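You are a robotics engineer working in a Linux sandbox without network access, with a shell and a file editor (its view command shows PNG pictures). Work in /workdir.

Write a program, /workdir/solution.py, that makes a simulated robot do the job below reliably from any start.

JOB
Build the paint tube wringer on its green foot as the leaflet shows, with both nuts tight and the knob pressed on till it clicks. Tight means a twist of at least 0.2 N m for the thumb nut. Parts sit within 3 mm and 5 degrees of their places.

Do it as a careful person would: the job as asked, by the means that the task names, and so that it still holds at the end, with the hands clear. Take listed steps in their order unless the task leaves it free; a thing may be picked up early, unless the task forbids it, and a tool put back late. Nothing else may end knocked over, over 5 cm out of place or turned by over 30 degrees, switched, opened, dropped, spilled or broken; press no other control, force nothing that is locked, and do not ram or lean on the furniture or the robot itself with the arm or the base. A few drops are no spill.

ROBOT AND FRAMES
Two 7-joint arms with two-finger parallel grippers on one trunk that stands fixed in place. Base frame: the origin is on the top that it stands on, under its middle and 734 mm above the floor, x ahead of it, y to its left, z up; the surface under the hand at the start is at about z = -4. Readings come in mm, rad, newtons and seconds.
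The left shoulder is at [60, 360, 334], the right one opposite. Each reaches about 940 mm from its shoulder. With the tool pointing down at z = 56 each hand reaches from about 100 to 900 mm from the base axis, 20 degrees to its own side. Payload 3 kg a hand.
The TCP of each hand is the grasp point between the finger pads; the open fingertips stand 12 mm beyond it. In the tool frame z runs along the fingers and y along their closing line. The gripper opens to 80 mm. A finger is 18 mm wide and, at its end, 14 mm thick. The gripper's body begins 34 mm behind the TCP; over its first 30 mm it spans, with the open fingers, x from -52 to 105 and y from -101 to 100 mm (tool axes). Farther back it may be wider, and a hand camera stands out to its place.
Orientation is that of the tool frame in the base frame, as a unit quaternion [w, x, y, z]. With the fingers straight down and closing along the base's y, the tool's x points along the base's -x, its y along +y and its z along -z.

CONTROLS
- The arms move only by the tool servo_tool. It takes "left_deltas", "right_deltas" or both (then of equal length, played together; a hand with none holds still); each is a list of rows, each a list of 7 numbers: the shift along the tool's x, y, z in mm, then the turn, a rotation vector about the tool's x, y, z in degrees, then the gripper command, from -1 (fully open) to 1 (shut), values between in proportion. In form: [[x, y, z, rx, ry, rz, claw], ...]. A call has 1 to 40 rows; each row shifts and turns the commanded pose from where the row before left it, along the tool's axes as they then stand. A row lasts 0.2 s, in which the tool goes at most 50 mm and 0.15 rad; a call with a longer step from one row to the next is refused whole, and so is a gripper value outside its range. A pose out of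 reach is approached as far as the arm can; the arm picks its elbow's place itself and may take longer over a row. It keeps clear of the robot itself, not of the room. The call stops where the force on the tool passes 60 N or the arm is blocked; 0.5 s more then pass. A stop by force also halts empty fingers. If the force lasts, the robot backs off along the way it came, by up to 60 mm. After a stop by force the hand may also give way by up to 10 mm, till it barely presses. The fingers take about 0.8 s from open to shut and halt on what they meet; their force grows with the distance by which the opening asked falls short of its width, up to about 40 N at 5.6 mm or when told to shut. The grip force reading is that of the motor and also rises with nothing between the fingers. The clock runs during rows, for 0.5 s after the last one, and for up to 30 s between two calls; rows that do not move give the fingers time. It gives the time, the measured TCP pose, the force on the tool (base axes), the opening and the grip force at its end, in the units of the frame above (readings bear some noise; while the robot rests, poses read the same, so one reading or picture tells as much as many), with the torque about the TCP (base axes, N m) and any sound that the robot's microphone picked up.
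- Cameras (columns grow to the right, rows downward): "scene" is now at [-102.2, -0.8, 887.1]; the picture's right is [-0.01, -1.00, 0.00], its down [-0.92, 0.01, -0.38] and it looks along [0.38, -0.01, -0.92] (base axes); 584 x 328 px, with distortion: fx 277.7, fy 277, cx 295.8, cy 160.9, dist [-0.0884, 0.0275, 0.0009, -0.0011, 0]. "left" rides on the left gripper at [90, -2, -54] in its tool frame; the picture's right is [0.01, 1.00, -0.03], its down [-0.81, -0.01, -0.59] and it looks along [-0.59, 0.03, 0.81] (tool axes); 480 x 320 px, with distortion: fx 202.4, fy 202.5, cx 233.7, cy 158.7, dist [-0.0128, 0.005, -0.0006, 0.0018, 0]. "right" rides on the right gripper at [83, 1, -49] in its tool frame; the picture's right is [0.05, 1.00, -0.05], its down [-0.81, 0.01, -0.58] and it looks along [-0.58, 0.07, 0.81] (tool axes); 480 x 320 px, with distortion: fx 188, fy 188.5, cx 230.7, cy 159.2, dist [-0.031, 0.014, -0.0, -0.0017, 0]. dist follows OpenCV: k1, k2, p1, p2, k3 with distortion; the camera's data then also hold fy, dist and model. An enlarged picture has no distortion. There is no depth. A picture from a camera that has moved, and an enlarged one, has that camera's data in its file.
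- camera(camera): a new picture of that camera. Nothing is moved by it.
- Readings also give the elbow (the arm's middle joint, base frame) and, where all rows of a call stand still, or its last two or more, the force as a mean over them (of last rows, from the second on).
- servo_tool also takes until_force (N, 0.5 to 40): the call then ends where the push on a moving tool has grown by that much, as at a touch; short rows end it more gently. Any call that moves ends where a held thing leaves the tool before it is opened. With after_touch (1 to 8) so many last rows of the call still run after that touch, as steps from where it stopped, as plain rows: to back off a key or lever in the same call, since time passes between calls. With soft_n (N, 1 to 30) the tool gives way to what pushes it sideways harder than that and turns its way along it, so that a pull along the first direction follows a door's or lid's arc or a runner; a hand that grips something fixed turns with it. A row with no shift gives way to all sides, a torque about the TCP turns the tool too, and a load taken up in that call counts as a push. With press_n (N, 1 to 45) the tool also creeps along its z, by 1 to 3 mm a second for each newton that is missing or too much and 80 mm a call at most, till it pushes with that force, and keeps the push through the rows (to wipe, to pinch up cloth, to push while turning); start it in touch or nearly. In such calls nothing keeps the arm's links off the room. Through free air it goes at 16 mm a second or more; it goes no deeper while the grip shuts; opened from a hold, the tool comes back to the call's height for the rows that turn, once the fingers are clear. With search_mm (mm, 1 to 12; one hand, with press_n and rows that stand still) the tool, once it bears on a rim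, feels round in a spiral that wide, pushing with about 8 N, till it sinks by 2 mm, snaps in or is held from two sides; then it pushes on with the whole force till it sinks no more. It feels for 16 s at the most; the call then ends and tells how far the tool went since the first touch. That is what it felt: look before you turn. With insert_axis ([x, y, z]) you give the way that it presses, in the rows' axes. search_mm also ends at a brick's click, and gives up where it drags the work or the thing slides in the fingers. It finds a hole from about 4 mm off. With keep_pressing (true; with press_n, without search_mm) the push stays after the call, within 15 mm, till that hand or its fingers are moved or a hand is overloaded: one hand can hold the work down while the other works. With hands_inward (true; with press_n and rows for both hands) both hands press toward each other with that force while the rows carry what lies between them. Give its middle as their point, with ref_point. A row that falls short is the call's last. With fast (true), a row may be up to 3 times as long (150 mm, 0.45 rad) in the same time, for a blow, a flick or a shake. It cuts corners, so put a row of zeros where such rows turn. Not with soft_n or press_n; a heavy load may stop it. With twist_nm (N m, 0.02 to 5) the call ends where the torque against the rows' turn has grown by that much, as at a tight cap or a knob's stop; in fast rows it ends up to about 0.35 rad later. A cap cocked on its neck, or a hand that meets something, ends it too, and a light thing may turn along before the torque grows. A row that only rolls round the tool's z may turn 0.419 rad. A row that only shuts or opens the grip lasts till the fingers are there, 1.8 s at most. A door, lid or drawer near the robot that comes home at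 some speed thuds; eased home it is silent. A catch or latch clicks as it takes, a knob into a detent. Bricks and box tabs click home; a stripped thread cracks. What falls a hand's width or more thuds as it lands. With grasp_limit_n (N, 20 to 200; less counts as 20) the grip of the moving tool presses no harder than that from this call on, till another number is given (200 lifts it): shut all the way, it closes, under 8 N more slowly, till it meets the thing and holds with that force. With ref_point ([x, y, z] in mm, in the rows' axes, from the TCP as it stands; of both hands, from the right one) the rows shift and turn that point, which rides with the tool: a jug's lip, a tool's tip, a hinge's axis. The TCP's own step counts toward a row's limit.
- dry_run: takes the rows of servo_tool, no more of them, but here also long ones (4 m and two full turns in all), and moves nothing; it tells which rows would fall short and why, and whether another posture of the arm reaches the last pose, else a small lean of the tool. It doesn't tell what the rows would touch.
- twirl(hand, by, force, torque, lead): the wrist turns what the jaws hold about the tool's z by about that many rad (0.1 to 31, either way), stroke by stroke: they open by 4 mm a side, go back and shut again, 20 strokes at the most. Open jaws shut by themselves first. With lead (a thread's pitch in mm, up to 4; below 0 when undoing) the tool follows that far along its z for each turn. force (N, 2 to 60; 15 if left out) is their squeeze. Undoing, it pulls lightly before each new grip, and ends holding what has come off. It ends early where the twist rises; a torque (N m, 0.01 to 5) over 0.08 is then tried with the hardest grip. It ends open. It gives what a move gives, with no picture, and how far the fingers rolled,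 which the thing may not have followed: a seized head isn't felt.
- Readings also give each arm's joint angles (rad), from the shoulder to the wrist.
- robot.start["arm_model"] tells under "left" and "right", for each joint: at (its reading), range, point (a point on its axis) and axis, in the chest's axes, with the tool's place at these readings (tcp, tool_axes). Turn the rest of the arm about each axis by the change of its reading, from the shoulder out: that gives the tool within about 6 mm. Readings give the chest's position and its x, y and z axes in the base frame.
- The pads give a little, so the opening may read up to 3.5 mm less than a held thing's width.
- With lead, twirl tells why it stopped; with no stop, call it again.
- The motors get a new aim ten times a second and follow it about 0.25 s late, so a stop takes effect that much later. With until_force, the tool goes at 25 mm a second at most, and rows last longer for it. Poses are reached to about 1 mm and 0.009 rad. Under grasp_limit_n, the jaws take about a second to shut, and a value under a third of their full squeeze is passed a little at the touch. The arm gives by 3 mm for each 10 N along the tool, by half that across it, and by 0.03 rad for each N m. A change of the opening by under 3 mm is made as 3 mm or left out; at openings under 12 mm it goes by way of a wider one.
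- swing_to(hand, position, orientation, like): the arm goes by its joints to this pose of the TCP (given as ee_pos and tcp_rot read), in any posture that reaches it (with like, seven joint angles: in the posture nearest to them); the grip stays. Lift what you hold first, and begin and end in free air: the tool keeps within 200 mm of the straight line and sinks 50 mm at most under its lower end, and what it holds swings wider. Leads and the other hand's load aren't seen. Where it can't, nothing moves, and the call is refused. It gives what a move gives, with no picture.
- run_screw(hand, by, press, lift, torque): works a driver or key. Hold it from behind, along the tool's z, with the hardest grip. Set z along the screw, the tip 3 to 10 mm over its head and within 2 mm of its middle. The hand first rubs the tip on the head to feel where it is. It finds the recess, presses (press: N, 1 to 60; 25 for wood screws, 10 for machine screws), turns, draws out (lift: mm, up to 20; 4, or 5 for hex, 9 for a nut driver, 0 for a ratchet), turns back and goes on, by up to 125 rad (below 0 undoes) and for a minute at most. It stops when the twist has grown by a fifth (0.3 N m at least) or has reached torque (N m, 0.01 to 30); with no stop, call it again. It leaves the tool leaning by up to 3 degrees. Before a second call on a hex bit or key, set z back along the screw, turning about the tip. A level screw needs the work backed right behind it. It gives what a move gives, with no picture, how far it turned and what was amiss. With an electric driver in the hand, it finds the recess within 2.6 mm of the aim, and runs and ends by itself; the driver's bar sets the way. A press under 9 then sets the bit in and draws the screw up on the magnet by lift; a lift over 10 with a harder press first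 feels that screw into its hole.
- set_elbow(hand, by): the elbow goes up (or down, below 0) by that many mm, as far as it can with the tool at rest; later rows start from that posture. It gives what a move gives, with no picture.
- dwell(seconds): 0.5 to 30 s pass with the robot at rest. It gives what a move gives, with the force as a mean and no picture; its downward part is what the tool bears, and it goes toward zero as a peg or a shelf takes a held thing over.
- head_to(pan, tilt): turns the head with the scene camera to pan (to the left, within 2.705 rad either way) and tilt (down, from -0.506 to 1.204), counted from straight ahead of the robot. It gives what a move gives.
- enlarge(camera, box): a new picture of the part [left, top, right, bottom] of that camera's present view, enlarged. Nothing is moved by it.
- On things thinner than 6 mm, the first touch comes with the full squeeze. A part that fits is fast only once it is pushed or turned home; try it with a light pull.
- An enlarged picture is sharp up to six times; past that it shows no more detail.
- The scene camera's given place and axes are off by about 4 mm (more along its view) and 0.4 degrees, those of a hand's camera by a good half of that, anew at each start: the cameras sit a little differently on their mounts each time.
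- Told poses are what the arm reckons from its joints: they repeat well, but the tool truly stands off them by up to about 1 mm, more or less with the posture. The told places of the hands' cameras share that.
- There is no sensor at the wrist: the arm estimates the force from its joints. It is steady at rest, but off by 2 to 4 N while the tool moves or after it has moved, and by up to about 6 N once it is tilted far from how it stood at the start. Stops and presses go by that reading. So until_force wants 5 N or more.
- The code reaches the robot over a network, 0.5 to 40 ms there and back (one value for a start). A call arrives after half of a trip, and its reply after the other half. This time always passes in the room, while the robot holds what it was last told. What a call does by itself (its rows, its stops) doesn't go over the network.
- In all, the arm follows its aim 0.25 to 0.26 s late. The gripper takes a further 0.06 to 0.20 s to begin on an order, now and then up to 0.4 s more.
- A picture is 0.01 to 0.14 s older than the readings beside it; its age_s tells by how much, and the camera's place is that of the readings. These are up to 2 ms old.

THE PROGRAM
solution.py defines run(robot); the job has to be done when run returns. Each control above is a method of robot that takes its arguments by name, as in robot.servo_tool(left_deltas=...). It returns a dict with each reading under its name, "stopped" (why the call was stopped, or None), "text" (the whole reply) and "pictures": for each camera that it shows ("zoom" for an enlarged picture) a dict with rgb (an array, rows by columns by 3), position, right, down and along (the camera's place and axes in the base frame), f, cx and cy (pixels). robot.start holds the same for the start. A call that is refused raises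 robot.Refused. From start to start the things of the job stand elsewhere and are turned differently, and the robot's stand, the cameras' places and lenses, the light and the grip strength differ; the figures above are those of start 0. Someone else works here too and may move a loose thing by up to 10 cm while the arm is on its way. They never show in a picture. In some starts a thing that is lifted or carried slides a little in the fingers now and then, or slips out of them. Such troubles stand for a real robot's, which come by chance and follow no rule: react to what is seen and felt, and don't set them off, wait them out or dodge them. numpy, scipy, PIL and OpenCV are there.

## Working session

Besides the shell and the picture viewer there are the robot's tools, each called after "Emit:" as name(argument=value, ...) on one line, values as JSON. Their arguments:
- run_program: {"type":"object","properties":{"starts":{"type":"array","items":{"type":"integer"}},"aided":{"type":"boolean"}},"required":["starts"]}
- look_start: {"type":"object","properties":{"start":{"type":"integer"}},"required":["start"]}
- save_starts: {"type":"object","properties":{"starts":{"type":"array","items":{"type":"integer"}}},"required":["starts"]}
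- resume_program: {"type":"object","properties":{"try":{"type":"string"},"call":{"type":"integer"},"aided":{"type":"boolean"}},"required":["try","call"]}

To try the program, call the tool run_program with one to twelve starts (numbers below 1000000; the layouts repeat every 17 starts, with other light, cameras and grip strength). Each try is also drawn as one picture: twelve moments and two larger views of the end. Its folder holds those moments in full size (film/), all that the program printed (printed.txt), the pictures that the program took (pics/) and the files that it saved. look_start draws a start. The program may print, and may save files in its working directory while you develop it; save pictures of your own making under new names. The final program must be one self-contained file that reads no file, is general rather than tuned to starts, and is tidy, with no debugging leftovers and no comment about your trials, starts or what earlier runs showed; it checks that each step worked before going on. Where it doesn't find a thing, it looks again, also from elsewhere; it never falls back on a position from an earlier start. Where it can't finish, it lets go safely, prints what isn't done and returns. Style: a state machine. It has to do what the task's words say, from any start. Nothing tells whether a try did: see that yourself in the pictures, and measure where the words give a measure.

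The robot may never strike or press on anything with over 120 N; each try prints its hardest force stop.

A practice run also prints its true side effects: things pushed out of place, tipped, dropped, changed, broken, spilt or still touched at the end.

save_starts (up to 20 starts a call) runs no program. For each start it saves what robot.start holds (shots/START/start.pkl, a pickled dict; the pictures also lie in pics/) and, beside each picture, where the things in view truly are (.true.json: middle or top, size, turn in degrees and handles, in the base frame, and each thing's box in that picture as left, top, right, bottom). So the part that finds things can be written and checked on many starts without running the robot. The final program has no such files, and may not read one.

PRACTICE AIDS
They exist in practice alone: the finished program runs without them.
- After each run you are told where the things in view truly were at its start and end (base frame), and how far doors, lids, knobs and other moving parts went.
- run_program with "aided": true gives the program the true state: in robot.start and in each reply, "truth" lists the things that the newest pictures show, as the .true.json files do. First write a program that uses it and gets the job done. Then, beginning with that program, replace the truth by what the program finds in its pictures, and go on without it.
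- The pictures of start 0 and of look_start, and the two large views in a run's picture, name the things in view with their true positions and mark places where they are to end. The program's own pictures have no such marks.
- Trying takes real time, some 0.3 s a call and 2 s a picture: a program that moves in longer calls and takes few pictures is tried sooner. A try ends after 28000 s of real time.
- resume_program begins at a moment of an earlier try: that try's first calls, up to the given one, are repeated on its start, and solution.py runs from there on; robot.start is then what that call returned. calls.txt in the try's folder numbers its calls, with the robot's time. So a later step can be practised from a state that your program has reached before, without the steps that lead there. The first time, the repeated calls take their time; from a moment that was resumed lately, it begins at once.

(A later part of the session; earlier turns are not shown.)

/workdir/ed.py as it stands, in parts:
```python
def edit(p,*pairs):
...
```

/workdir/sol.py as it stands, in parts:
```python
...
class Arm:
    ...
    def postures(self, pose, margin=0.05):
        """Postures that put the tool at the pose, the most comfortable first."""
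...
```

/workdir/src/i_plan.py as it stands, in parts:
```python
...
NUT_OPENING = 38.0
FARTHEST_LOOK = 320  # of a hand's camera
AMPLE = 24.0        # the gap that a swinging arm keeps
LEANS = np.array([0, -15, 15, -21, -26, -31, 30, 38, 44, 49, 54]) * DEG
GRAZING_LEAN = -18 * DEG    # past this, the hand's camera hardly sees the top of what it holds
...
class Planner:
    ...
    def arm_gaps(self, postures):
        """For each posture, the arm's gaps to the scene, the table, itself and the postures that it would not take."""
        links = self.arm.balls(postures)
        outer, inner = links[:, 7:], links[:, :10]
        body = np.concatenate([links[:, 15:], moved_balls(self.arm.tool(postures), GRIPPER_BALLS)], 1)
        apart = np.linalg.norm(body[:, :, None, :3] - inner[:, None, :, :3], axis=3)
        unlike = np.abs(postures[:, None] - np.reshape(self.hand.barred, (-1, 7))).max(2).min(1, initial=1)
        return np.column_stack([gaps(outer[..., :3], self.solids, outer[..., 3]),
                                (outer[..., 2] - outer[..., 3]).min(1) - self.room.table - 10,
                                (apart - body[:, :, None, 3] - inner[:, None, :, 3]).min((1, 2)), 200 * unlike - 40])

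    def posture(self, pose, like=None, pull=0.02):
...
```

```bash
cd /workdir; python3 - <<'EOF'
from ed import edit
edit('i_plan.py',
 ("FARTHEST_LOOK = 320  # of a hand's camera\n", "FARTHEST_LOOK = 320  # of a hand's camera\nREARMOST = -150.0   # no hand goes farther back, as the room behind the robot is never seen\n"),
 ('''"""For each posture, the arm's gaps to the scene, the table, itself and the postures that it would not take."""''',
  '''"""For each posture, the arm's gaps to the scene, the table, the rear, itself and the barred postures."""'''),
 ('''                                (outer[..., 2] - outer[..., 3]).min(1) - self.room.table - 10,
''', '''                                (outer[..., 2] - outer[..., 3]).min(1) - self.room.table - 10,
                                body[..., 0].min(1) - REARMOST,
'''))
EOF
python3 build.py; python3 - < lint.py; cat plantest.py | head -60; sed -n 312,407p src/k_job.py
```

```text
unused import os
unused def persistent_id
unused def persistent_load
unused var persistent_id s
unused var persistent_load s
attrs stored only {'weight'}
undefined {'RESUME'}
long [1265, 2285, 2450, 2451, 2454, 2486, 2498, 2504] lines 2504
["            print('   from', self.posture, 'to', posture, pose[:3, 3].round())  # DEV", "        print('   twirl', [l for l in reply['text'].split('\\n') if 'roll' in l], self.width)  # DEV", "        print('   pads', round(score, 2), views[0].rgb.mean().round())  # DEV", "    note('part', Thing(thing.kind, pose, thing.scale), [view], score, thing.pose)  # DEV", "            note('scan_'+colour, best, [view], [guess.support for guess in guesses] + [overview.has_its_colour(best)])  # DEV", "        note('foot', Thing(FOOT, pose, scale), [view], [score, scale])  # DEV", "    print('   leaflet', round(score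, 2), ps(pose), shape.solids[0].half)  # DEV", '            trace(self, state)  # DEV', '                print(f"Hitch: {hitch}.")', "            print('   handicap', hand.handicap, ps(hand.camera.error))  # DEV", "            note('foot', Thing(FOOT, pose, foot.scale), [view], old=foot.pose)  # DEV", "        print('   scale %.3f' % (foot.scale * growth), *(eyes + growth * rays))  # DEV", "        note('head', Thing(FOOT, pose, foot.scale), [view], self.room.table, foot.pose)  # DEV", '        old = thing.pose  # DEV', "        note('near', thing, [view], old=old)  # DEV", "        print('   lowered', ps(inverse(self.target) @ self.thing.pose), self.hand.force)  # DEV", "            print('   felt', self.short_of_target(), self.hand.force)  # DEV", "            print('   at', hand.pose[:3, 3] - pose[:3, 3], turn_between(pose, hand.pose) / DEG)  # DEV", "        print('   felt', self.short_of_target(), hand.force, hand.clicked)  # DEV", '        print("The wringer is built.")', '        print("Not done:", ", ".join(seat.name for seat in self.room.open_seats()) or "parking the arms")', "        note('held', Thing(thing.kind, pose, thing.scale), [view], hand.width - self.plan.grasp.width, thing.pose)  # DEV", "        note('check', Thing(thing.kind, pose, thing.scale), [view], old=seated)  # DEV", "        note('foot', Thing(FOOT, seen, foot.scale), views, score, foot.pose)  # DEV", "        print('   advanced', round(self.short_of_target(), 1), self.hand.force)  # DEV", "import sys,time,pickle,os; sys.path.insert(0,'/workdir')", "    if OUT[1]: print('   %03d %s %s'%(COUNT[0],tag,thing.kind.name),ps(pose) if old is None else 'd %s %s'%((pose[:3,3]-old[:3,3]).round(1),(turn_between(old,pose)/DEG).round(1)),'sup',*['%.2f/%d'%(support(thing.shape,pose,[v]),len(v.trace(thing.shape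,pose)[0])) for v in views],'' if extra is None else np.round(extra,3),flush=True)", "    if OUT[0]=='.': pickle.dump(dict(tag=tag,kind=[k for k,v in globals().items() if v is thing.kind][0],pose=pose,scale=thing.scale,old=old,extra=extra,views=[dict(png=cv2.imencode('.png',v.rgb)[1],f=v.f,cx=v.centre[0],cy=v.centre[1],pose=v.pose,blockers=[(isinstance(b,Ball),b.pose,b.half,b.is_round) for b in v.blockers]) for v in views]),open('n%03d.pkl'%COUNT[0],'wb'))", "            except s.r.Refused as e: print('   REFUSED',n,e); raise", "            if r.get('stopped'): print('   STOP',n,r['stopped'])", "                if 'sound' in l or 'heard' in l: print('   ',l)", '    class P(pickle.Pickler):', "    P(open('job%04d.pkl'%COUNT[1],'wb')).dump((job,state.__name__))", '    class U(pickle.Unpickler):', "    job,name=U(open(path,'rb')).load(); return job,getattr(job,name)", "    print('[%d %.0fs] %s'%(COUNT[1],time.time()-T0,n),*([job.seat.name if job.seat else 'ASIDE '+job.thing.kind.name,job.thing.place.round(),job.plan.hand.name,'cost %.1f lean %.0f'%(job.plan.cost,lean_of(job.plan.reach.pose)/DEG)] if n=='approach' else []),flush=True)", "    open('log.txt','w').write(''.join(BUF)); _print('%.0fs %d calls;'%(time.time()-T0,COUNT[1]),' | '.join('%s x%d'%(g[0],len(g)) if len(g)>1 else g[0] for g in (list(g) for _,g in itertools.groupby(LOG,lambda l:l.split('] ')[-1])))[-900:])", 'def print(*a,**k):', "    if __name__=='devsol': return _print(*a,**k)", "    f=io.StringIO(); _print(*a,file=f); t=f.getvalue(); BUF.append(t); open('log.txt','a').write(t)"]
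from world import *; import time
D=load()
import sys
for k in [int(a) for a in sys.argv[1:]] or D:
    R=world(k,D); out=[]; T=time.time(); tr=0; eye=np.array([-102,0,887.])
    def do(p,on):
        global tr
        t=p.thing; t0=time.time(); pl=Planner(R,p.hand,t); g=p.grasp.after; r1=Planner(R,p.hand).route(p.reach.posture); p.hand.posture=p.reach.posture; p.hand.width=p.grasp.width; m=on(pl,g,p.grasp.width); r2=pl.route(m.posture,g); p.hand.posture=PARKED; tr+=time.time()-t0
        out.append('%s%.0f/%.0f:%.1f[%s%s]'%(p.hand.name[0],lean_of(p.reach.pose)/DEG,lean_of(m.pose)/DEG,p.cost,len(r1) if r1 else 'X',len(r2) if r2 else 'X')); t.pose=m.pose@g
    def aside(t):
        on=functools.partial(Planner.setting_down,spots=free_spots(R,t,eye)[:3]); p=best_plan(R,[t],on,1.5)
        out.append('ASIDE(%s %s'%(t.kind.name,t.place[:2].round()))
        if p: do(p,on)
        out.append('->%s)'%t.place[:2].round())
    for t in R.loose():
        if distance(t.pose,R.foot.pose)<200:
            later,seat=R.at_turn_of(t)
            if not best_plan(later,[t],functools.partial(Planner.mounting,seat=seat),1.5,math.inf): out.append('PRE'); aside(t)
    for seat in SEATS:
        ts=R.loose(seat.kind)
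        if not ts: out.append('(none)'); R.things.append(Thing(seat.kind,R.goal(seat),R.scale,seat)); continue
        on=functools.partial(Planner.mounting,seat=seat)
        p=best_plan(R,ts,on,1.5)
        if not p: aside(ts[0]); p=best_plan(R,ts,on,1.5)
        t=p.thing if p else ts[0]
        if p: do(p,on)
        else: out.append('FAIL(%s %s)'%(seat.kind.name,t.place[:2]))
        t.pose=R.goal(seat); t.seat=seat
    print(k,'%.0fs %.0fs'%(time.time()-T,tr),*out,flush=True)
        if not hand.move(nudged(end, self.reach.way_out - (HOVER - 5) * room.way(seat)), 40):
            self.miss("could not be lined up")
        return {NUT: self.start_nut, KNOB: self.press_knob}.get(seat.kind, self.lower)

    def lower(self):
        """Lowers the thing into its seat, or so far down the posts that it slides the rest of the way.

        Once on the posts, a block is borne outward, so that it passes the roller's end.
        """
        seat, thing, goal = self.seat, self.thing, self.room.goal(self.seat)
        if seat.may_slide and self.work_down(max(ROLLER_CLEAR - (self.target - goal)[2, 3], 0)):
            self.target = nudged(self.target, 1.1 * self.outward())
            self.hand.move(nudged(self.hand.aim, 1.1 * self.outward()))
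            self.work_down(0)
        elif not seat.may_slide:
            self.work_down(0)
        self.measure_grip()
        print('   lowered', ps(inverse(self.target) @ self.thing.pose), self.hand.force)  # DEV
        height = np.clip(thing.place[2], goal[2, 3], goal[2, 3] + seat.may_slide * self.room.scale)
        if not thing.is_near(nudged(self.target, (height - self.target[2, 3]) * Z), 4.5, 6):
            self.miss("caught on its way down")
        self.release()
        return self.check

    def shift_roller(self):
        """Shifts the roller along its axis, so that the block that rests on its end sinks into place."""
        roller, self.roller_shifted = self.roller_under_thing(), True
        hand, reach = self.bring_best_hand(roller, Planner.holding)
        opening = 2 * roller.half[0] + JAW_PLAY
        hand.set_jaws(opening)
        self.way_back = reach.start
        self.move(self.foot_error() @ reach.pose, 25, until_force=12)
        hand.set_jaws(0, LIGHT_GRIP)
        hand.move(nudged(hand.aim, -1.7 * self.outward()), 8, until_force=8)
        hand.set_jaws(opening)
        return self.check

    def start_nut(self):
        """Lowers the nut over its stud as far as the thread, with a grip that lets the thread centre it."""
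        self.hand.set_jaws(0, LIGHT_GRIP)
        self.advance(2, 8, 6)
        if self.short_of_target() > 9 and self.jaws_hold():
            self.hand.feel_in(-Z, 5)
            print('   felt', self.short_of_target(), self.hand.force)  # DEV
        self.measure_grip()
        if self.short_of_target() > 10:
            self.miss("did not go over its stud")
        self.release()
        return self.tighten

    def tighten(self):
        """Screws the nut down. One that went tight before it was down is first backed off."""
        self.back_out()
        hand, reach = self.bring_best_hand(self.thing, Planner.twirling, self.seat)
        hand.set_jaws(NUT_OPENING)
        pose, self.way_back = self.foot_error() @ reach.pose, reach.start
        for angle in [-10] * self.is_fast + [31] * 5:
            self.move(pose, 25, until_force=12)
            stop = hand.twirl(angle, 15 + self.hitches)
            print('   at', hand.pose[:3, 3] - pose[:3, 3], turn_between(pose, hand.pose) / DEG)  # DEV
            pose = nudged(pose, rotation=turn_between(pose, hand.pose) * Z)
            self.way_back = nudged(pose, reach.way_out)
            hand.set_jaws(NUT_OPENING)
            if stop and angle > 0:
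                break
        twist = re.search(r"(\d+\.\d+) N m", stop or "")
        self.is_fast = float(twist[1]) >= LEAST_TORQUE if twist else "torque asked for" in (stop or "")
        return self.check

    def press_knob(self):
        hand = self.hand
        hand.clicked = False
        self.advance(8, 8, 8)
        if self.jaws_hold():
            hand.feel_in(-self.room.way(self.seat), 10, 5 if self.misses else 3)
        print('   felt', self.short_of_target(), hand.force, hand.clicked)  # DEV
        for speed in (8, 16):
            if not hand.clicked and self.short_of_target() < 12 and self.jaws_hold():
                hand.move(hand.pose)
                self.advance(-16, speed, 40)
        if not hand.clicked:
            self.miss("did not click home")
        self.is_fast = True
        hand.move(hand.pose)
        self.release()
        return self.check

    def check(self):
        """Sees that the thing sits in its place, from other sides too if it doesn't seem to."""
        thing, goal, sightings = self.thing, self.room.goal(self.seat), []
        self.back_out()
        thing.pose = goal
        for _ in itertools.chain([self.hand], itertools.islice(self.vantages(goal[:3, 3], 200, (50, 36)), 4)):
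            score, pose = self.see_seated(self.seat.travel * self.room.scale if sightings else 10)
            sightings.append((score, pose))
            if score > LEAST_SUPPORT and thing.is_near(pose, 2.8, 4.5):
```

Emit:
run_program(starts=[218,235,320,337,308,325,309,326,319,336,318,321])

```text
start 218: the program ran to its end; ended at 933 s after 459 calls; force stops 0; side effects: none; picture: runs/057_start218/film.png
truly, at the start (base frame, mm): brass saddle middle [129.0, 167.0, 9.0], turned -120.0 degrees; brass saddle middle [216.0, 4.0, 9.0], turned -92.0 degrees; spacer block middle [198.0, 429.0, 9.0], turned 141.0 degrees; spacer block middle [280.0, -263.0, 9.0], turned -132.0 degrees; top block middle [383.0, 220.0, 4.0], turned 37.0 degrees; top block middle [270.0, 45.0, 4.0], turned -87.0 degrees; drive roller middle [328.0, -106.0, 15.0], turned 166.0 degrees; top roller middle [387.0, -107.0, 15.0], turned -14.0 degrees; bridge plate middle [330.0, 468.0, 16.0], turned 78.0 degrees; thumb nut middle [125.0, -152.0, 1.0], turned 44.0 degrees; thumb nut middle [132.0, -90.0, 1.0], turned 157.0 degrees; winding knob middle [306.0, 366.0, 23.0], turned -178.0 degrees; leaflet middle [525.0, 208.0, 126.0], turned -90.0 degrees; roller board middle [359.0, -100.0, -1.0], turned -104.0 degrees
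truly, at the end (base frame, mm): drive roller middle [269.0, 155.0, 37.0], turned 1.0 degrees; bridge plate middle [269.0, 167.0, 95.0], turned -89.0 degrees; thumb nut middle [252.0, 222.0, 107.0], turned 147.0 degrees; thumb nut middle [285.0, 113.0, 107.0], turned -62.0 degrees; winding knob middle [269.0, 82.0, 37.0], turned 2.0 degrees
1191s 459 calls; [421] the knob needs another grasp. x2 | [459] The wringer is built.

start 235: the program ran to its end; ended at 900 s after 449 calls; force stops 0; side effects: none; picture: runs/057_start235/film.png
truly, at the start (base frame, mm): brass saddle middle [129.0, 168.0, 9.0], turned -120.0 degrees; brass saddle middle [216.0, 4.0, 9.0], turned -92.0 degrees; spacer block middle [280.0, -263.0, 9.0], turned -132.0 degrees; top block middle [382.0, 220.0, 4.0], turned 37.0 degrees; top block middle [270.0, 45.0, 4.0], turned -87.0 degrees; drive roller middle [328.0, -105.0, 15.0], turned 166.0 degrees; top roller middle [387.0, -107.0, 15.0], turned -14.0 degrees; bridge plate middle [330.0, 469.0, 16.0], turned 78.0 degrees; thumb nut middle [126.0, -152.0, 1.0], turned 44.0 degrees; thumb nut middle [132.0, -90.0, 1.0], turned 157.0 degrees; winding knob middle [306.0, 366.0, 23.0], turned -178.0 degrees; leaflet middle [525.0, 208.0, 126.0], turned -90.0 degrees; roller board middle [359.0, -100.0, -1.0], turned -104.0 degrees
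truly, at the end (base frame, mm): brass saddle middle [269.0, 112.0, 22.0], turned -89.0 degrees; spacer block middle [269.0, 113.0, 54.0], turned -89.0 degrees; top block middle [267.0, 222.0, 80.0], turned 91.0 degrees; top block middle [270.0, 113.0, 80.0], turned -89.0 degrees; drive roller middle [268.0, 156.0, 37.0], turned 1.0 degrees; top roller middle [268.0, 168.0, 69.0], turned -179.0 degrees; bridge plate middle [269.0, 168.0, 95.0], turned -89.0 degrees; thumb nut middle [252.0, 222.0, 107.0], turned 144.0 degrees; thumb nut middle [285.0, 113.0, 107.0], turned -70.0 degrees; winding knob middle [269.0, 82.0, 37.0], turned 1.0 degrees
1133s 449 calls; [449] The wringer is built.

start 320: the program ran to its end; ended at 1152 s after 637 calls; force stops 0; side effects: none; picture: runs/057_start320/film.png
truly, at the start (base frame, mm): brass saddle middle [129.0, 168.0, 9.0], turned -120.0 degrees; brass saddle middle [216.0, 4.0, 9.0], turned -92.0 degrees; spacer block middle [197.0, 429.0, 9.0], turned 141.0 degrees; spacer block middle [280.0, -263.0, 9.0], turned -132.0 degrees; top block middle [382.0, 220.0, 4.0], turned 37.0 degrees; top block middle [270.0, 45.0, 4.0], turned -87.0 degrees; drive roller middle [328.0, -105.0, 15.0], turned 166.0 degrees; top roller middle [387.0, -107.0, 15.0], turned -14.0 degrees; bridge plate middle [330.0, 469.0, 16.0], turned 78.0 degrees; thumb nut middle [126.0, -152.0, 1.0], turned 44.0 degrees; thumb nut middle [132.0, -90.0, 1.0], turned 157.0 degrees; winding knob middle [306.0, 366.0, 23.0], turned -178.0 degrees; leaflet middle [525.0, 208.0, 126.0], turned -90.0 degrees; roller board middle [359.0, -100.0, -1.0], turned -104.0 degrees
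truly, at the end (base frame, mm): brass saddle middle [268.0, 222.0, 22.0], turned -89.0 degrees; brass saddle middle [270.0, 113.0, 22.0], turned -89.0 degrees; spacer block middle [270.0, 112.0, 54.0], turned -89.0 degrees; drive roller middle [269.0, 156.0, 37.0], turned -179.0 degrees; top roller middle [269.0, 167.0, 69.0], turned -179.0 degrees; bridge plate middle [268.0, 168.0, 95.0], turned -89.0 degrees; thumb nut middle [252.0, 222.0, 107.0], turned 145.0 degrees; thumb nut middle [285.0, 113.0, 107.0], turned -65.0 degrees; winding knob middle [270.0, 82.0, 37.0], turned 1.0 degrees
1367s 637 calls; [604] the knob needs another grasp. | [637] The wringer is built.

start 337: the program ran to its end; ended at 913 s after 457 calls; force stops 0; side effects: none; picture: runs/057_start337/film.png
truly, at the start (base frame, mm): brass saddle middle [129.0, 168.0, 9.0], turned -120.0 degrees; brass saddle middle [216.0, 4.0, 9.0], turned -92.0 degrees; spacer block middle [197.0, 429.0, 9.0], turned 141.0 degrees; spacer block middle [280.0, -263.0, 9.0], turned -132.0 degrees; top block middle [382.0, 220.0, 4.0], turned 37.0 degrees; top block middle [270.0, 45.0, 4.0], turned -87.0 degrees; drive roller middle [328.0, -105.0, 15.0], turned 166.0 degrees; top roller middle [387.0, -107.0, 15.0], turned -14.0 degrees; bridge plate middle [330.0, 469.0, 16.0], turned 78.0 degrees; thumb nut middle [126.0, -152.0, 1.0], turned 44.0 degrees; thumb nut middle [132.0, -90.0, 1.0], turned 157.0 degrees; winding knob middle [306.0, 366.0, 23.0], turned -178.0 degrees; leaflet middle [525.0, 208.0, 126.0], turned -90.0 degrees; roller board middle [359.0, -100.0, -1.0], turned -104.0 degrees
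truly, at the end (base frame, mm): brass saddle middle [270.0, 113.0, 22.0], turned -89.0 degrees; spacer block middle [268.0, 222.0, 54.0], turned 91.0 degrees; spacer block middle [270.0, 113.0, 54.0], turned -89.0 degrees; top block middle [267.0, 222.0, 80.0], turned 90.0 degrees; drive roller middle [269.0, 156.0, 37.0], turned -179.0 degrees; top roller middle [269.0, 167.0, 69.0], turned -179.0 degrees; bridge plate middle [269.0, 168.0, 95.0], turned -89.0 degrees; thumb nut middle [252.0, 222.0, 107.0], turned 141.0 degrees; thumb nut middle [285.0, 113.0, 107.0], turned -107.0 degrees; winding knob middle [270.0, 82.0, 37.0], turned 1.0 degrees
1225s 457 calls; [68] the brass saddle needs another grasp. | [421] the knob needs another grasp. x2 | [457] The wringer is built.

start 308: the program ran to its end; ended at 1177 s after 538 calls; force stops 0; side effects: none; picture: runs/057_start308/film.png
truly, at the start (base frame, mm): brass saddle middle [269.0, -284.0, 4.0], turned 151.0 degrees; brass saddle middle [180.0, -293.0, 4.0], turned -136.0 degrees; spacer block middle [389.0, -296.0, 4.0], turned 30.0 degrees; spacer block middle [380.0, -529.0, 4.0], turned 86.0 degrees; drive roller middle [318.0, -148.0, 11.0], turned 25.0 degrees; top roller middle [365.0, -113.0, 11.0], turned 25.0 degrees; bridge plate middle [320.0, -706.0, 11.0], turned -71.0 degrees; thumb nut middle [304.0, -353.0, -3.0], turned 107.0 degrees; thumb nut middle [448.0, -695.0, -3.0], turned 22.0 degrees; winding knob middle [321.0, -815.0, 17.0], turned 123.0 degrees; leaflet middle [592.0, -469.0, 118.0], turned -93.0 degrees; head rail middle [420.0, 43.0, -4.0], turned -29.0 degrees; roller board middle [340.0, -126.0, -4.0], turned -65.0 degrees; steel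 cup middle [277.0, 77.0, 4.0], turned -79.0 degrees; bridge board middle [305.0, -751.0, -1.0], turned -71.0 degrees
truly, at the end (base frame, mm): brass saddle middle [306.0, -503.0, 15.0], turned 87.0 degrees; spacer block middle [306.0, -503.0, 44.0], turned -93.0 degrees; top block middle [306.0, -503.0, 67.0], turned -93.0 degrees; drive roller middle [308.0, -465.0, 29.0], turned 177.0 degrees; top roller middle [309.0, -454.0, 57.0], turned 177.0 degrees; bridge plate middle [309.0, -454.0, 80.0], turned 87.0 degrees; thumb nut middle [320.0, -503.0, 91.0], turned -176.0 degrees; winding knob middle [304.0, -530.0, 29.0], turned -3.0 degrees; easel base middle [379.0, 524.0, 7.0], turned -93.0 degrees
1636s 538 calls; [70] [70 240s] approach ASIDE top block [ 196. -456.   -3.] right cost 6.4 lean 30 | [120] [120 553s] approach ASIDE brass saddle [ 179. -292.    3.] left cost 6.7 lean 15 | [130] the fingers did not come round the brass saddle. | [140] the brass saddle needs another grasp. | [164] the left brass saddle caught on its way down. | [351] the top block has moved. | [363] the top block is not where it was. | [538] The wringer is built.

start 325: the program ran to its end; ended at 1079 s after 505 calls; force stops 0; side effects: none; picture: runs/057_start325/film.png
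truly, at the start (base frame, mm): brass saddle middle [269.0, -284.0, 4.0], turned 151.0 degrees; brass saddle middle [180.0, -293.0, 4.0], turned -136.0 degrees; spacer block middle [389.0, -296.0, 4.0], turned 30.0 degrees; spacer block middle [380.0, -529.0, 4.0], turned 86.0 degrees; drive roller middle [318.0, -148.0, 11.0], turned 25.0 degrees; top roller middle [365.0, -113.0, 11.0], turned 25.0 degrees; bridge plate middle [320.0, -706.0, 11.0], turned -71.0 degrees; thumb nut middle [304.0, -353.0, -3.0], turned 107.0 degrees; thumb nut middle [448.0, -695.0, -3.0], turned 22.0 degrees; winding knob middle [321.0, -815.0, 17.0], turned 123.0 degrees; head rail middle [420.0, 43.0, -4.0], turned -29.0 degrees; leaflet middle [592.0, -469.0, 118.0], turned -93.0 degrees; roller board middle [340.0, -126.0, -4.0], turned -65.0 degrees; steel cup middle [277.0, 77.0, 4.0], turned -79.0 degrees; bridge board middle [305.0, -751.0, -1.0], turned -71.0 degrees; clamp rest middle [488.0, 281.0, -4.0], turned -81.0 degrees
truly, at the end (base frame, mm): brass saddle middle [306.0, -503.0, 15.0], turned 87.0 degrees; brass saddle middle [311.0, -405.0, 15.0], turned -93.0 degrees; spacer block middle [305.0, -503.0, 44.0], turned -93.0 degrees; spacer block middle [311.0, -406.0, 44.0], turned 87.0 degrees; top block middle [311.0, -405.0, 67.0], turned -93.0 degrees; top block middle [306.0, -503.0, 67.0], turned -93.0 degrees; drive roller middle [308.0, -465.0, 29.0], turned 177.0 degrees; top roller middle [308.0, -455.0, 57.0], turned 177.0 degrees; bridge plate middle [309.0, -455.0, 80.0], turned 87.0 degrees; thumb nut middle [297.0, -405.0, 91.0], turned -116.0 degrees; thumb nut middle [320.0, -503.0, 91.0], turned -128.0 degrees; winding knob middle [304.0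, -530.0, 29.0], turned -3.0 degrees; easel base middle [379.0, 524.0, 7.0], turned -93.0 degrees
1471s 505 calls; [75] [75 232s] approach ASIDE top block [ 197. -456.   -1.] right cost 6.1 lean 30 | [80] the top block needs another grasp. | [113] [113 438s] approach ASIDE brass saddle [ 179. -292.    4.] left cost 6.4 lean 15 | [123] the fingers did not come round the brass saddle. | [306] [306 877s] approach ASIDE top block [ 197. -456.    1.] right cost 11.1 lean 29 | [505] The wringer is built.

start 309: the program ran to its end; ended at 930 s after 461 calls; force stops 0; side effects: none; picture: runs/057_start309/film.png
truly, at the start (base frame, mm): brass saddle middle [276.0, -212.0, 10.0], turned 147.0 degrees; brass saddle middle [147.0, -75.0, 10.0], turned -119.0 degrees; spacer block middle [429.0, -281.0, 10.0], turned -110.0 degrees; top block middle [520.0, -482.0, 4.0], turned 13.0 degrees; top block middle [184.0, -32.0, 4.0], turned 106.0 degrees; drive roller middle [397.0, -143.0, 17.0], turned 37.0 degrees; top roller middle [455.0, -146.0, 17.0], turned 165.0 degrees; bridge plate middle [432.0, -499.0, 15.0], turned 98.0 degrees; thumb nut middle [533.0, -705.0, 1.0], turned 159.0 degrees; thumb nut middle [338.0, -460.0, 9.0], turned 98.0 degrees; winding knob middle [342.0, -594.0, 23.0], turned 160.0 degrees; bridge board middle [370.0, -522.0, 2.0], turned -110.0 degrees; leaflet middle [628.0, -259.0, 118.0], turned -85.0 degrees; roller board middle [428.0, -139.0, 0.0], turned -105.0 degrees
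truly, at the end (base frame, mm): brass saddle middle [341.0, -268.0, 22.0], turned -86.0 degrees; spacer block middle [341.0, -268.0, 54.0], turned -86.0 degrees; bridge plate middle [344.0, -323.0, 95.0], turned 94.0 degrees; thumb nut middle [325.0, -270.0, 107.0], turned -5.0 degrees; winding knob middle [351.0, -408.0, 38.0], turned 4.0 degrees; easel base middle [292.0, 656.0, 11.0], turned -86.0 degrees
1256s 461 calls; [461] The wringer is built.

start 326: the program ran to its end; ended at 873 s after 474 calls; force stops 0; side effects: none; picture: runs/057_start326/film.png
truly, at the start (base frame, mm): brass saddle middle [276.0, -212.0, 10.0], turned 147.0 degrees; brass saddle middle [147.0, -75.0, 10.0], turned -119.0 degrees; spacer block middle [429.0, -281.0, 10.0], turned -110.0 degrees; spacer block middle [233.0, -603.0, 10.0], turned 74.0 degrees; top block middle [520.0, -482.0, 4.0], turned 13.0 degrees; top block middle [184.0, -32.0, 4.0], turned 106.0 degrees; drive roller middle [397.0, -143.0, 17.0], turned 37.0 degrees; top roller middle [455.0, -146.0, 17.0], turned 165.0 degrees; bridge plate middle [432.0, -499.0, 15.0], turned 98.0 degrees; thumb nut middle [533.0, -705.0, 1.0], turned 159.0 degrees; thumb nut middle [338.0, -460.0, 9.0], turned 98.0 degrees; winding knob middle [342.0, -594.0, 23.0], turned 160.0 degrees; bridge board middle [370.0, -522.0, 2.0], turned -110.0 degrees; leaflet middle [628.0, -259.0, 118.0], turned -85.0 degrees; roller board middle [428.0, -139.0, 0.0], turned -105.0 degrees
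truly, at the end (base frame, mm): brass saddle middle [348.0, -378.0, 22.0], turned 94.0 degrees; brass saddle middle [341.0, -269.0, 22.0], turned -86.0 degrees; spacer block middle [341.0, -269.0, 54.0], turned 94.0 degrees; spacer block middle [348.0, -378.0, 54.0], turned 94.0 degrees; top block middle [348.0, -378.0, 81.0], turned 94.0 degrees; top block middle [340.0, -269.0, 81.0], turned 94.0 degrees; drive roller middle [345.0, -335.0, 38.0], turned -176.0 degrees; top roller middle [344.0, -323.0, 70.0], turned -176.0 degrees; bridge plate middle [345.0, -324.0, 95.0], turned -86.0 degrees; thumb nut middle [364.0, -377.0, 107.0], turned 77.0 degrees; thumb nut middle [325.0, -270.0, 107.0], turned -2.0 degrees; winding knob middle [350.0, -409.0, 38.0], turned 4.0 degrees; easel base middle [292.0, 656.0, 11.0], turned -86.0 degrees
1139s 474 calls; [76] the brass saddle has to be taken anew. | [474] The wringer is built.

start 319: the program ran to its end; ended at 1115 s after 544 calls; force stops 0; side effects: none; picture: runs/057_start319/film.png
truly, at the start (base frame, mm): brass saddle middle [160.0, 145.0, 8.0], turned 17.0 degrees; brass saddle middle [427.0, 22.0, 8.0], turned -58.0 degrees; spacer block middle [233.0, 282.0, 8.0], turned 38.0 degrees; spacer block middle [136.0, -202.0, 8.0], turned -113.0 degrees; top block middle [281.0, 229.0, 2.0], turned -88.0 degrees; top block middle [206.0, 108.0, 2.0], turned 16.0 degrees; drive roller middle [351.0, 392.0, 15.0], turned 158.0 degrees; top roller middle [415.0, 380.0, 15.0], turned 158.0 degrees; bridge plate middle [388.0, -160.0, 13.0], turned -118.0 degrees; thumb nut middle [164.0, 27.0, -1.0], turned 99.0 degrees; thumb nut middle [548.0, -244.0, -1.0], turned 100.0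 degrees; winding knob middle [317.0, -238.0, 21.0], turned 152.0 degrees; leaflet middle [601.0, 141.0, 130.0], turned -88.0 degrees; roller board middle [385.0, 392.0, -3.0], turned -112.0 degrees; head rail middle [364.0, 691.0, -2.0], turned 2.0 degrees
truly, at the end (base frame, mm): brass saddle middle [320.0, 73.0, 21.0], turned -88.0 degrees; top block middle [314.0, 184.0, 80.0], turned -89.0 degrees; drive roller middle [318.0, 117.0, 36.0], turned -178.0 degrees; top roller middle [317.0, 129.0, 68.0], turned -178.0 degrees; bridge plate middle [317.0, 129.0, 95.0], turned -87.0 degrees; thumb nut middle [299.0, 184.0, 106.0], turned -60.0 degrees; thumb nut middle [335.0, 74.0, 106.0], turned -156.0 degrees; winding knob middle [321.0, 42.0, 36.0], turned 2.0 degrees
1380s 544 calls; [68] the brass saddle slipped out of the fingers. | [412] the thumb nut slipped out of the fingers. | [421] [421 1031s] approach ASIDE thumb nut [ 246. -158.   -2.] right cost 34.0 lean 49 | [442] [442 1097s] approach ASIDE thumb nut [256. -84.   5.] left cost 5.2 lean 38 | [544] The wringer is built.

start 336: the program ran to its end; ended at 921 s after 438 calls; force stops 0; side effects: none; picture: runs/057_start336/film.png
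truly, at the start (base frame, mm): brass saddle middle [160.0, 145.0, 8.0], turned 17.0 degrees; brass saddle middle [427.0, 22.0, 8.0], turned -58.0 degrees; spacer block middle [233.0, 282.0, 8.0], turned 38.0 degrees; spacer block middle [136.0, -202.0, 8.0], turned -113.0 degrees; top block middle [281.0, 229.0, 2.0], turned -88.0 degrees; top block middle [206.0, 108.0, 2.0], turned 16.0 degrees; drive roller middle [351.0, 392.0, 15.0], turned 158.0 degrees; top roller middle [415.0, 380.0, 15.0], turned 158.0 degrees; bridge plate middle [388.0, -160.0, 13.0], turned -118.0 degrees; thumb nut middle [164.0, 27.0, -1.0], turned 99.0 degrees; thumb nut middle [548.0, -244.0, -1.0], turned 100.0 degrees; winding knob middle [317.0, -238.0, 21.0], turned 152.0 degrees; leaflet middle [601.0, 141.0, 130.0], turned -88.0 degrees; roller board middle [385.0, 392.0, -3.0], turned -112.0 degrees; bridge board middle [347.0, -176.0, 0.0], turned -118.0 degrees
truly, at the end (base frame, mm): brass saddle middle [319.0, 74.0, 21.0], turned -88.0 degrees; drive roller middle [318.0, 117.0, 36.0], turned -178.0 degrees; top roller middle [317.0, 129.0, 68.0], turned -178.0 degrees; bridge plate middle [316.0, 129.0, 95.0], turned -88.0 degrees; thumb nut middle [299.0, 184.0, 106.0], turned 91.0 degrees; thumb nut middle [335.0, 74.0, 106.0], turned 169.0 degrees; winding knob middle [320.0, 43.0, 36.0], turned 2.0 degrees
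1198s 438 calls; [438] The wringer is built.

start 318: the program ran to its end; ended at 1002 s after 547 calls; force stops 0; side effects: none; picture: runs/057_start318/film.png
truly, at the start (base frame, mm): brass saddle middle [212.0, -73.0, 10.0], turned 101.0 degrees; brass saddle middle [97.0, -122.0, 10.0], turned -167.0 degrees; spacer block middle [63.0, 151.0, 10.0], turned -39.0 degrees; spacer block middle [228.0, -350.0, 10.0], turned -48.0 degrees; top block middle [415.0, 120.0, 5.0], turned -117.0 degrees; top block middle [156.0, -163.0, 5.0], turned 23.0 degrees; drive roller middle [449.0, -269.0, 17.0], turned 23.0 degrees; top roller middle [398.0, -304.0, 17.0], turned -157.0 degrees; bridge plate middle [288.0, 165.0, 17.0], turned 97.0 degrees; thumb nut middle [347.0, -325.0, 2.0], turned -36.0 degrees; thumb nut middle [471.0, -38.0, 2.0], turned -133.0 degrees; winding knob middle [302.0, 256.0, 23.0], turned 4.0 degrees; leaflet middle [611.0, 11.0, 122.0], turned -85.0 degrees; roller board middle [426.0, -291.0, 1.0], turned 113.0 degrees; bridge board middle [307.0, 185.0, 4.0], turned 94.0 degrees
truly, at the end (base frame, mm): brass saddle middle [351.0, -92.0, 21.0], turned 96.0 degrees; brass saddle middle [341.0, 7.0, 21.0], turned 96.0 degrees; spacer block middle [351.0, -92.0, 50.0], turned 96.0 degrees; spacer block middle [341.0, 7.0, 50.0], turned 96.0 degrees; top block middle [351.0, -91.0, 74.0], turned 96.0 degrees; drive roller middle [348.0, -53.0, 35.0], turned -174.0 degrees; top roller middle [346.0, -42.0, 64.0], turned -174.0 degrees; bridge plate middle [346.0, -42.0, 87.0], turned 95.0 degrees; thumb nut middle [327.0, 5.0, 98.0], turned 151.0 degrees; thumb nut middle [366.0, -90.0, 98.0], turned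 -127.0 degrees; winding knob middle [355.0, -119.0, 35.0], turned 6.0 degrees; ledge middle [290.0, 686.0, 11.0], turned -68.0 degrees
1325s 547 calls; [101] the brass saddle slipped out of the fingers. | [119] [119 231s] approach ASIDE brass saddle [ 127. -130.    2.] left cost 28.4 lean 14 | [143] [143 349s] approach ASIDE brass saddle [196. -72.   2.] left cost 26.7 lean 0 | [162] [162 404s] approach ASIDE brass saddle [196.  18.   1.] right cost 27.1 lean 0 | [547] The wringer is built.

start 321: the program ran to its end; ended at 960 s after 476 calls; force stops 0; side effects: none; picture: runs/057_start321/film.png
truly, at the start (base frame, mm): brass saddle middle [372.0, -318.0, 12.0], turned 88.0 degrees; brass saddle middle [134.0, 179.0, 12.0], turned -26.0 degrees; spacer block middle [406.0, 198.0, 12.0], turned -127.0 degrees; spacer block middle [238.0, -260.0, 12.0], turned -159.0 degrees; top block middle [421.0, 109.0, 7.0], turned 61.0 degrees; top block middle [285.0, 272.0, 7.0], turned 108.0 degrees; drive roller middle [349.0, 326.0, 19.0], turned 3.0 degrees; top roller middle [413.0, 342.0, 19.0], turned 3.0 degrees; bridge plate middle [480.0, -97.0, 20.0], turned -109.0 degrees; thumb nut middle [375.0, -17.0, 4.0], turned -42.0 degrees; thumb nut middle [463.0, 50.0, 4.0], turned -64.0 degrees; winding knob middle [482.0, -221.0, 26.0], turned -162.0 degrees; leaflet middle [605.0, 130.0, 125.0], turned -83.0 degrees; roller board middle [381.0, 340.0, 2.0], turned -87.0 degrees; bridge board middle [459.0, -154.0, 6.0], turned -72.0 degrees
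truly, at the end (base frame, mm): spacer block middle [342.0, 35.0, 56.0], turned -84.0 degrees; top block middle [332.0, 141.0, 82.0], turned 95.0 degrees; drive roller middle [338.0, 76.0, 40.0], turned -174.0 degrees; top roller middle [337.0, 88.0, 71.0], turned 6.0 degrees; bridge plate middle [338.0, 88.0, 96.0], turned -84.0 degrees; thumb nut middle [358.0, 36.0, 108.0], turned 42.0 degrees; thumb nut middle [316.0, 140.0, 108.0], turned 50.0 degrees; winding knob middle [345.0, 5.0, 40.0], turned 6.0 degrees
1228s 476 calls; [338] the thumb nut has moved. | [352] the thumb nut is not where it was. | [476] The wringer is built.
```

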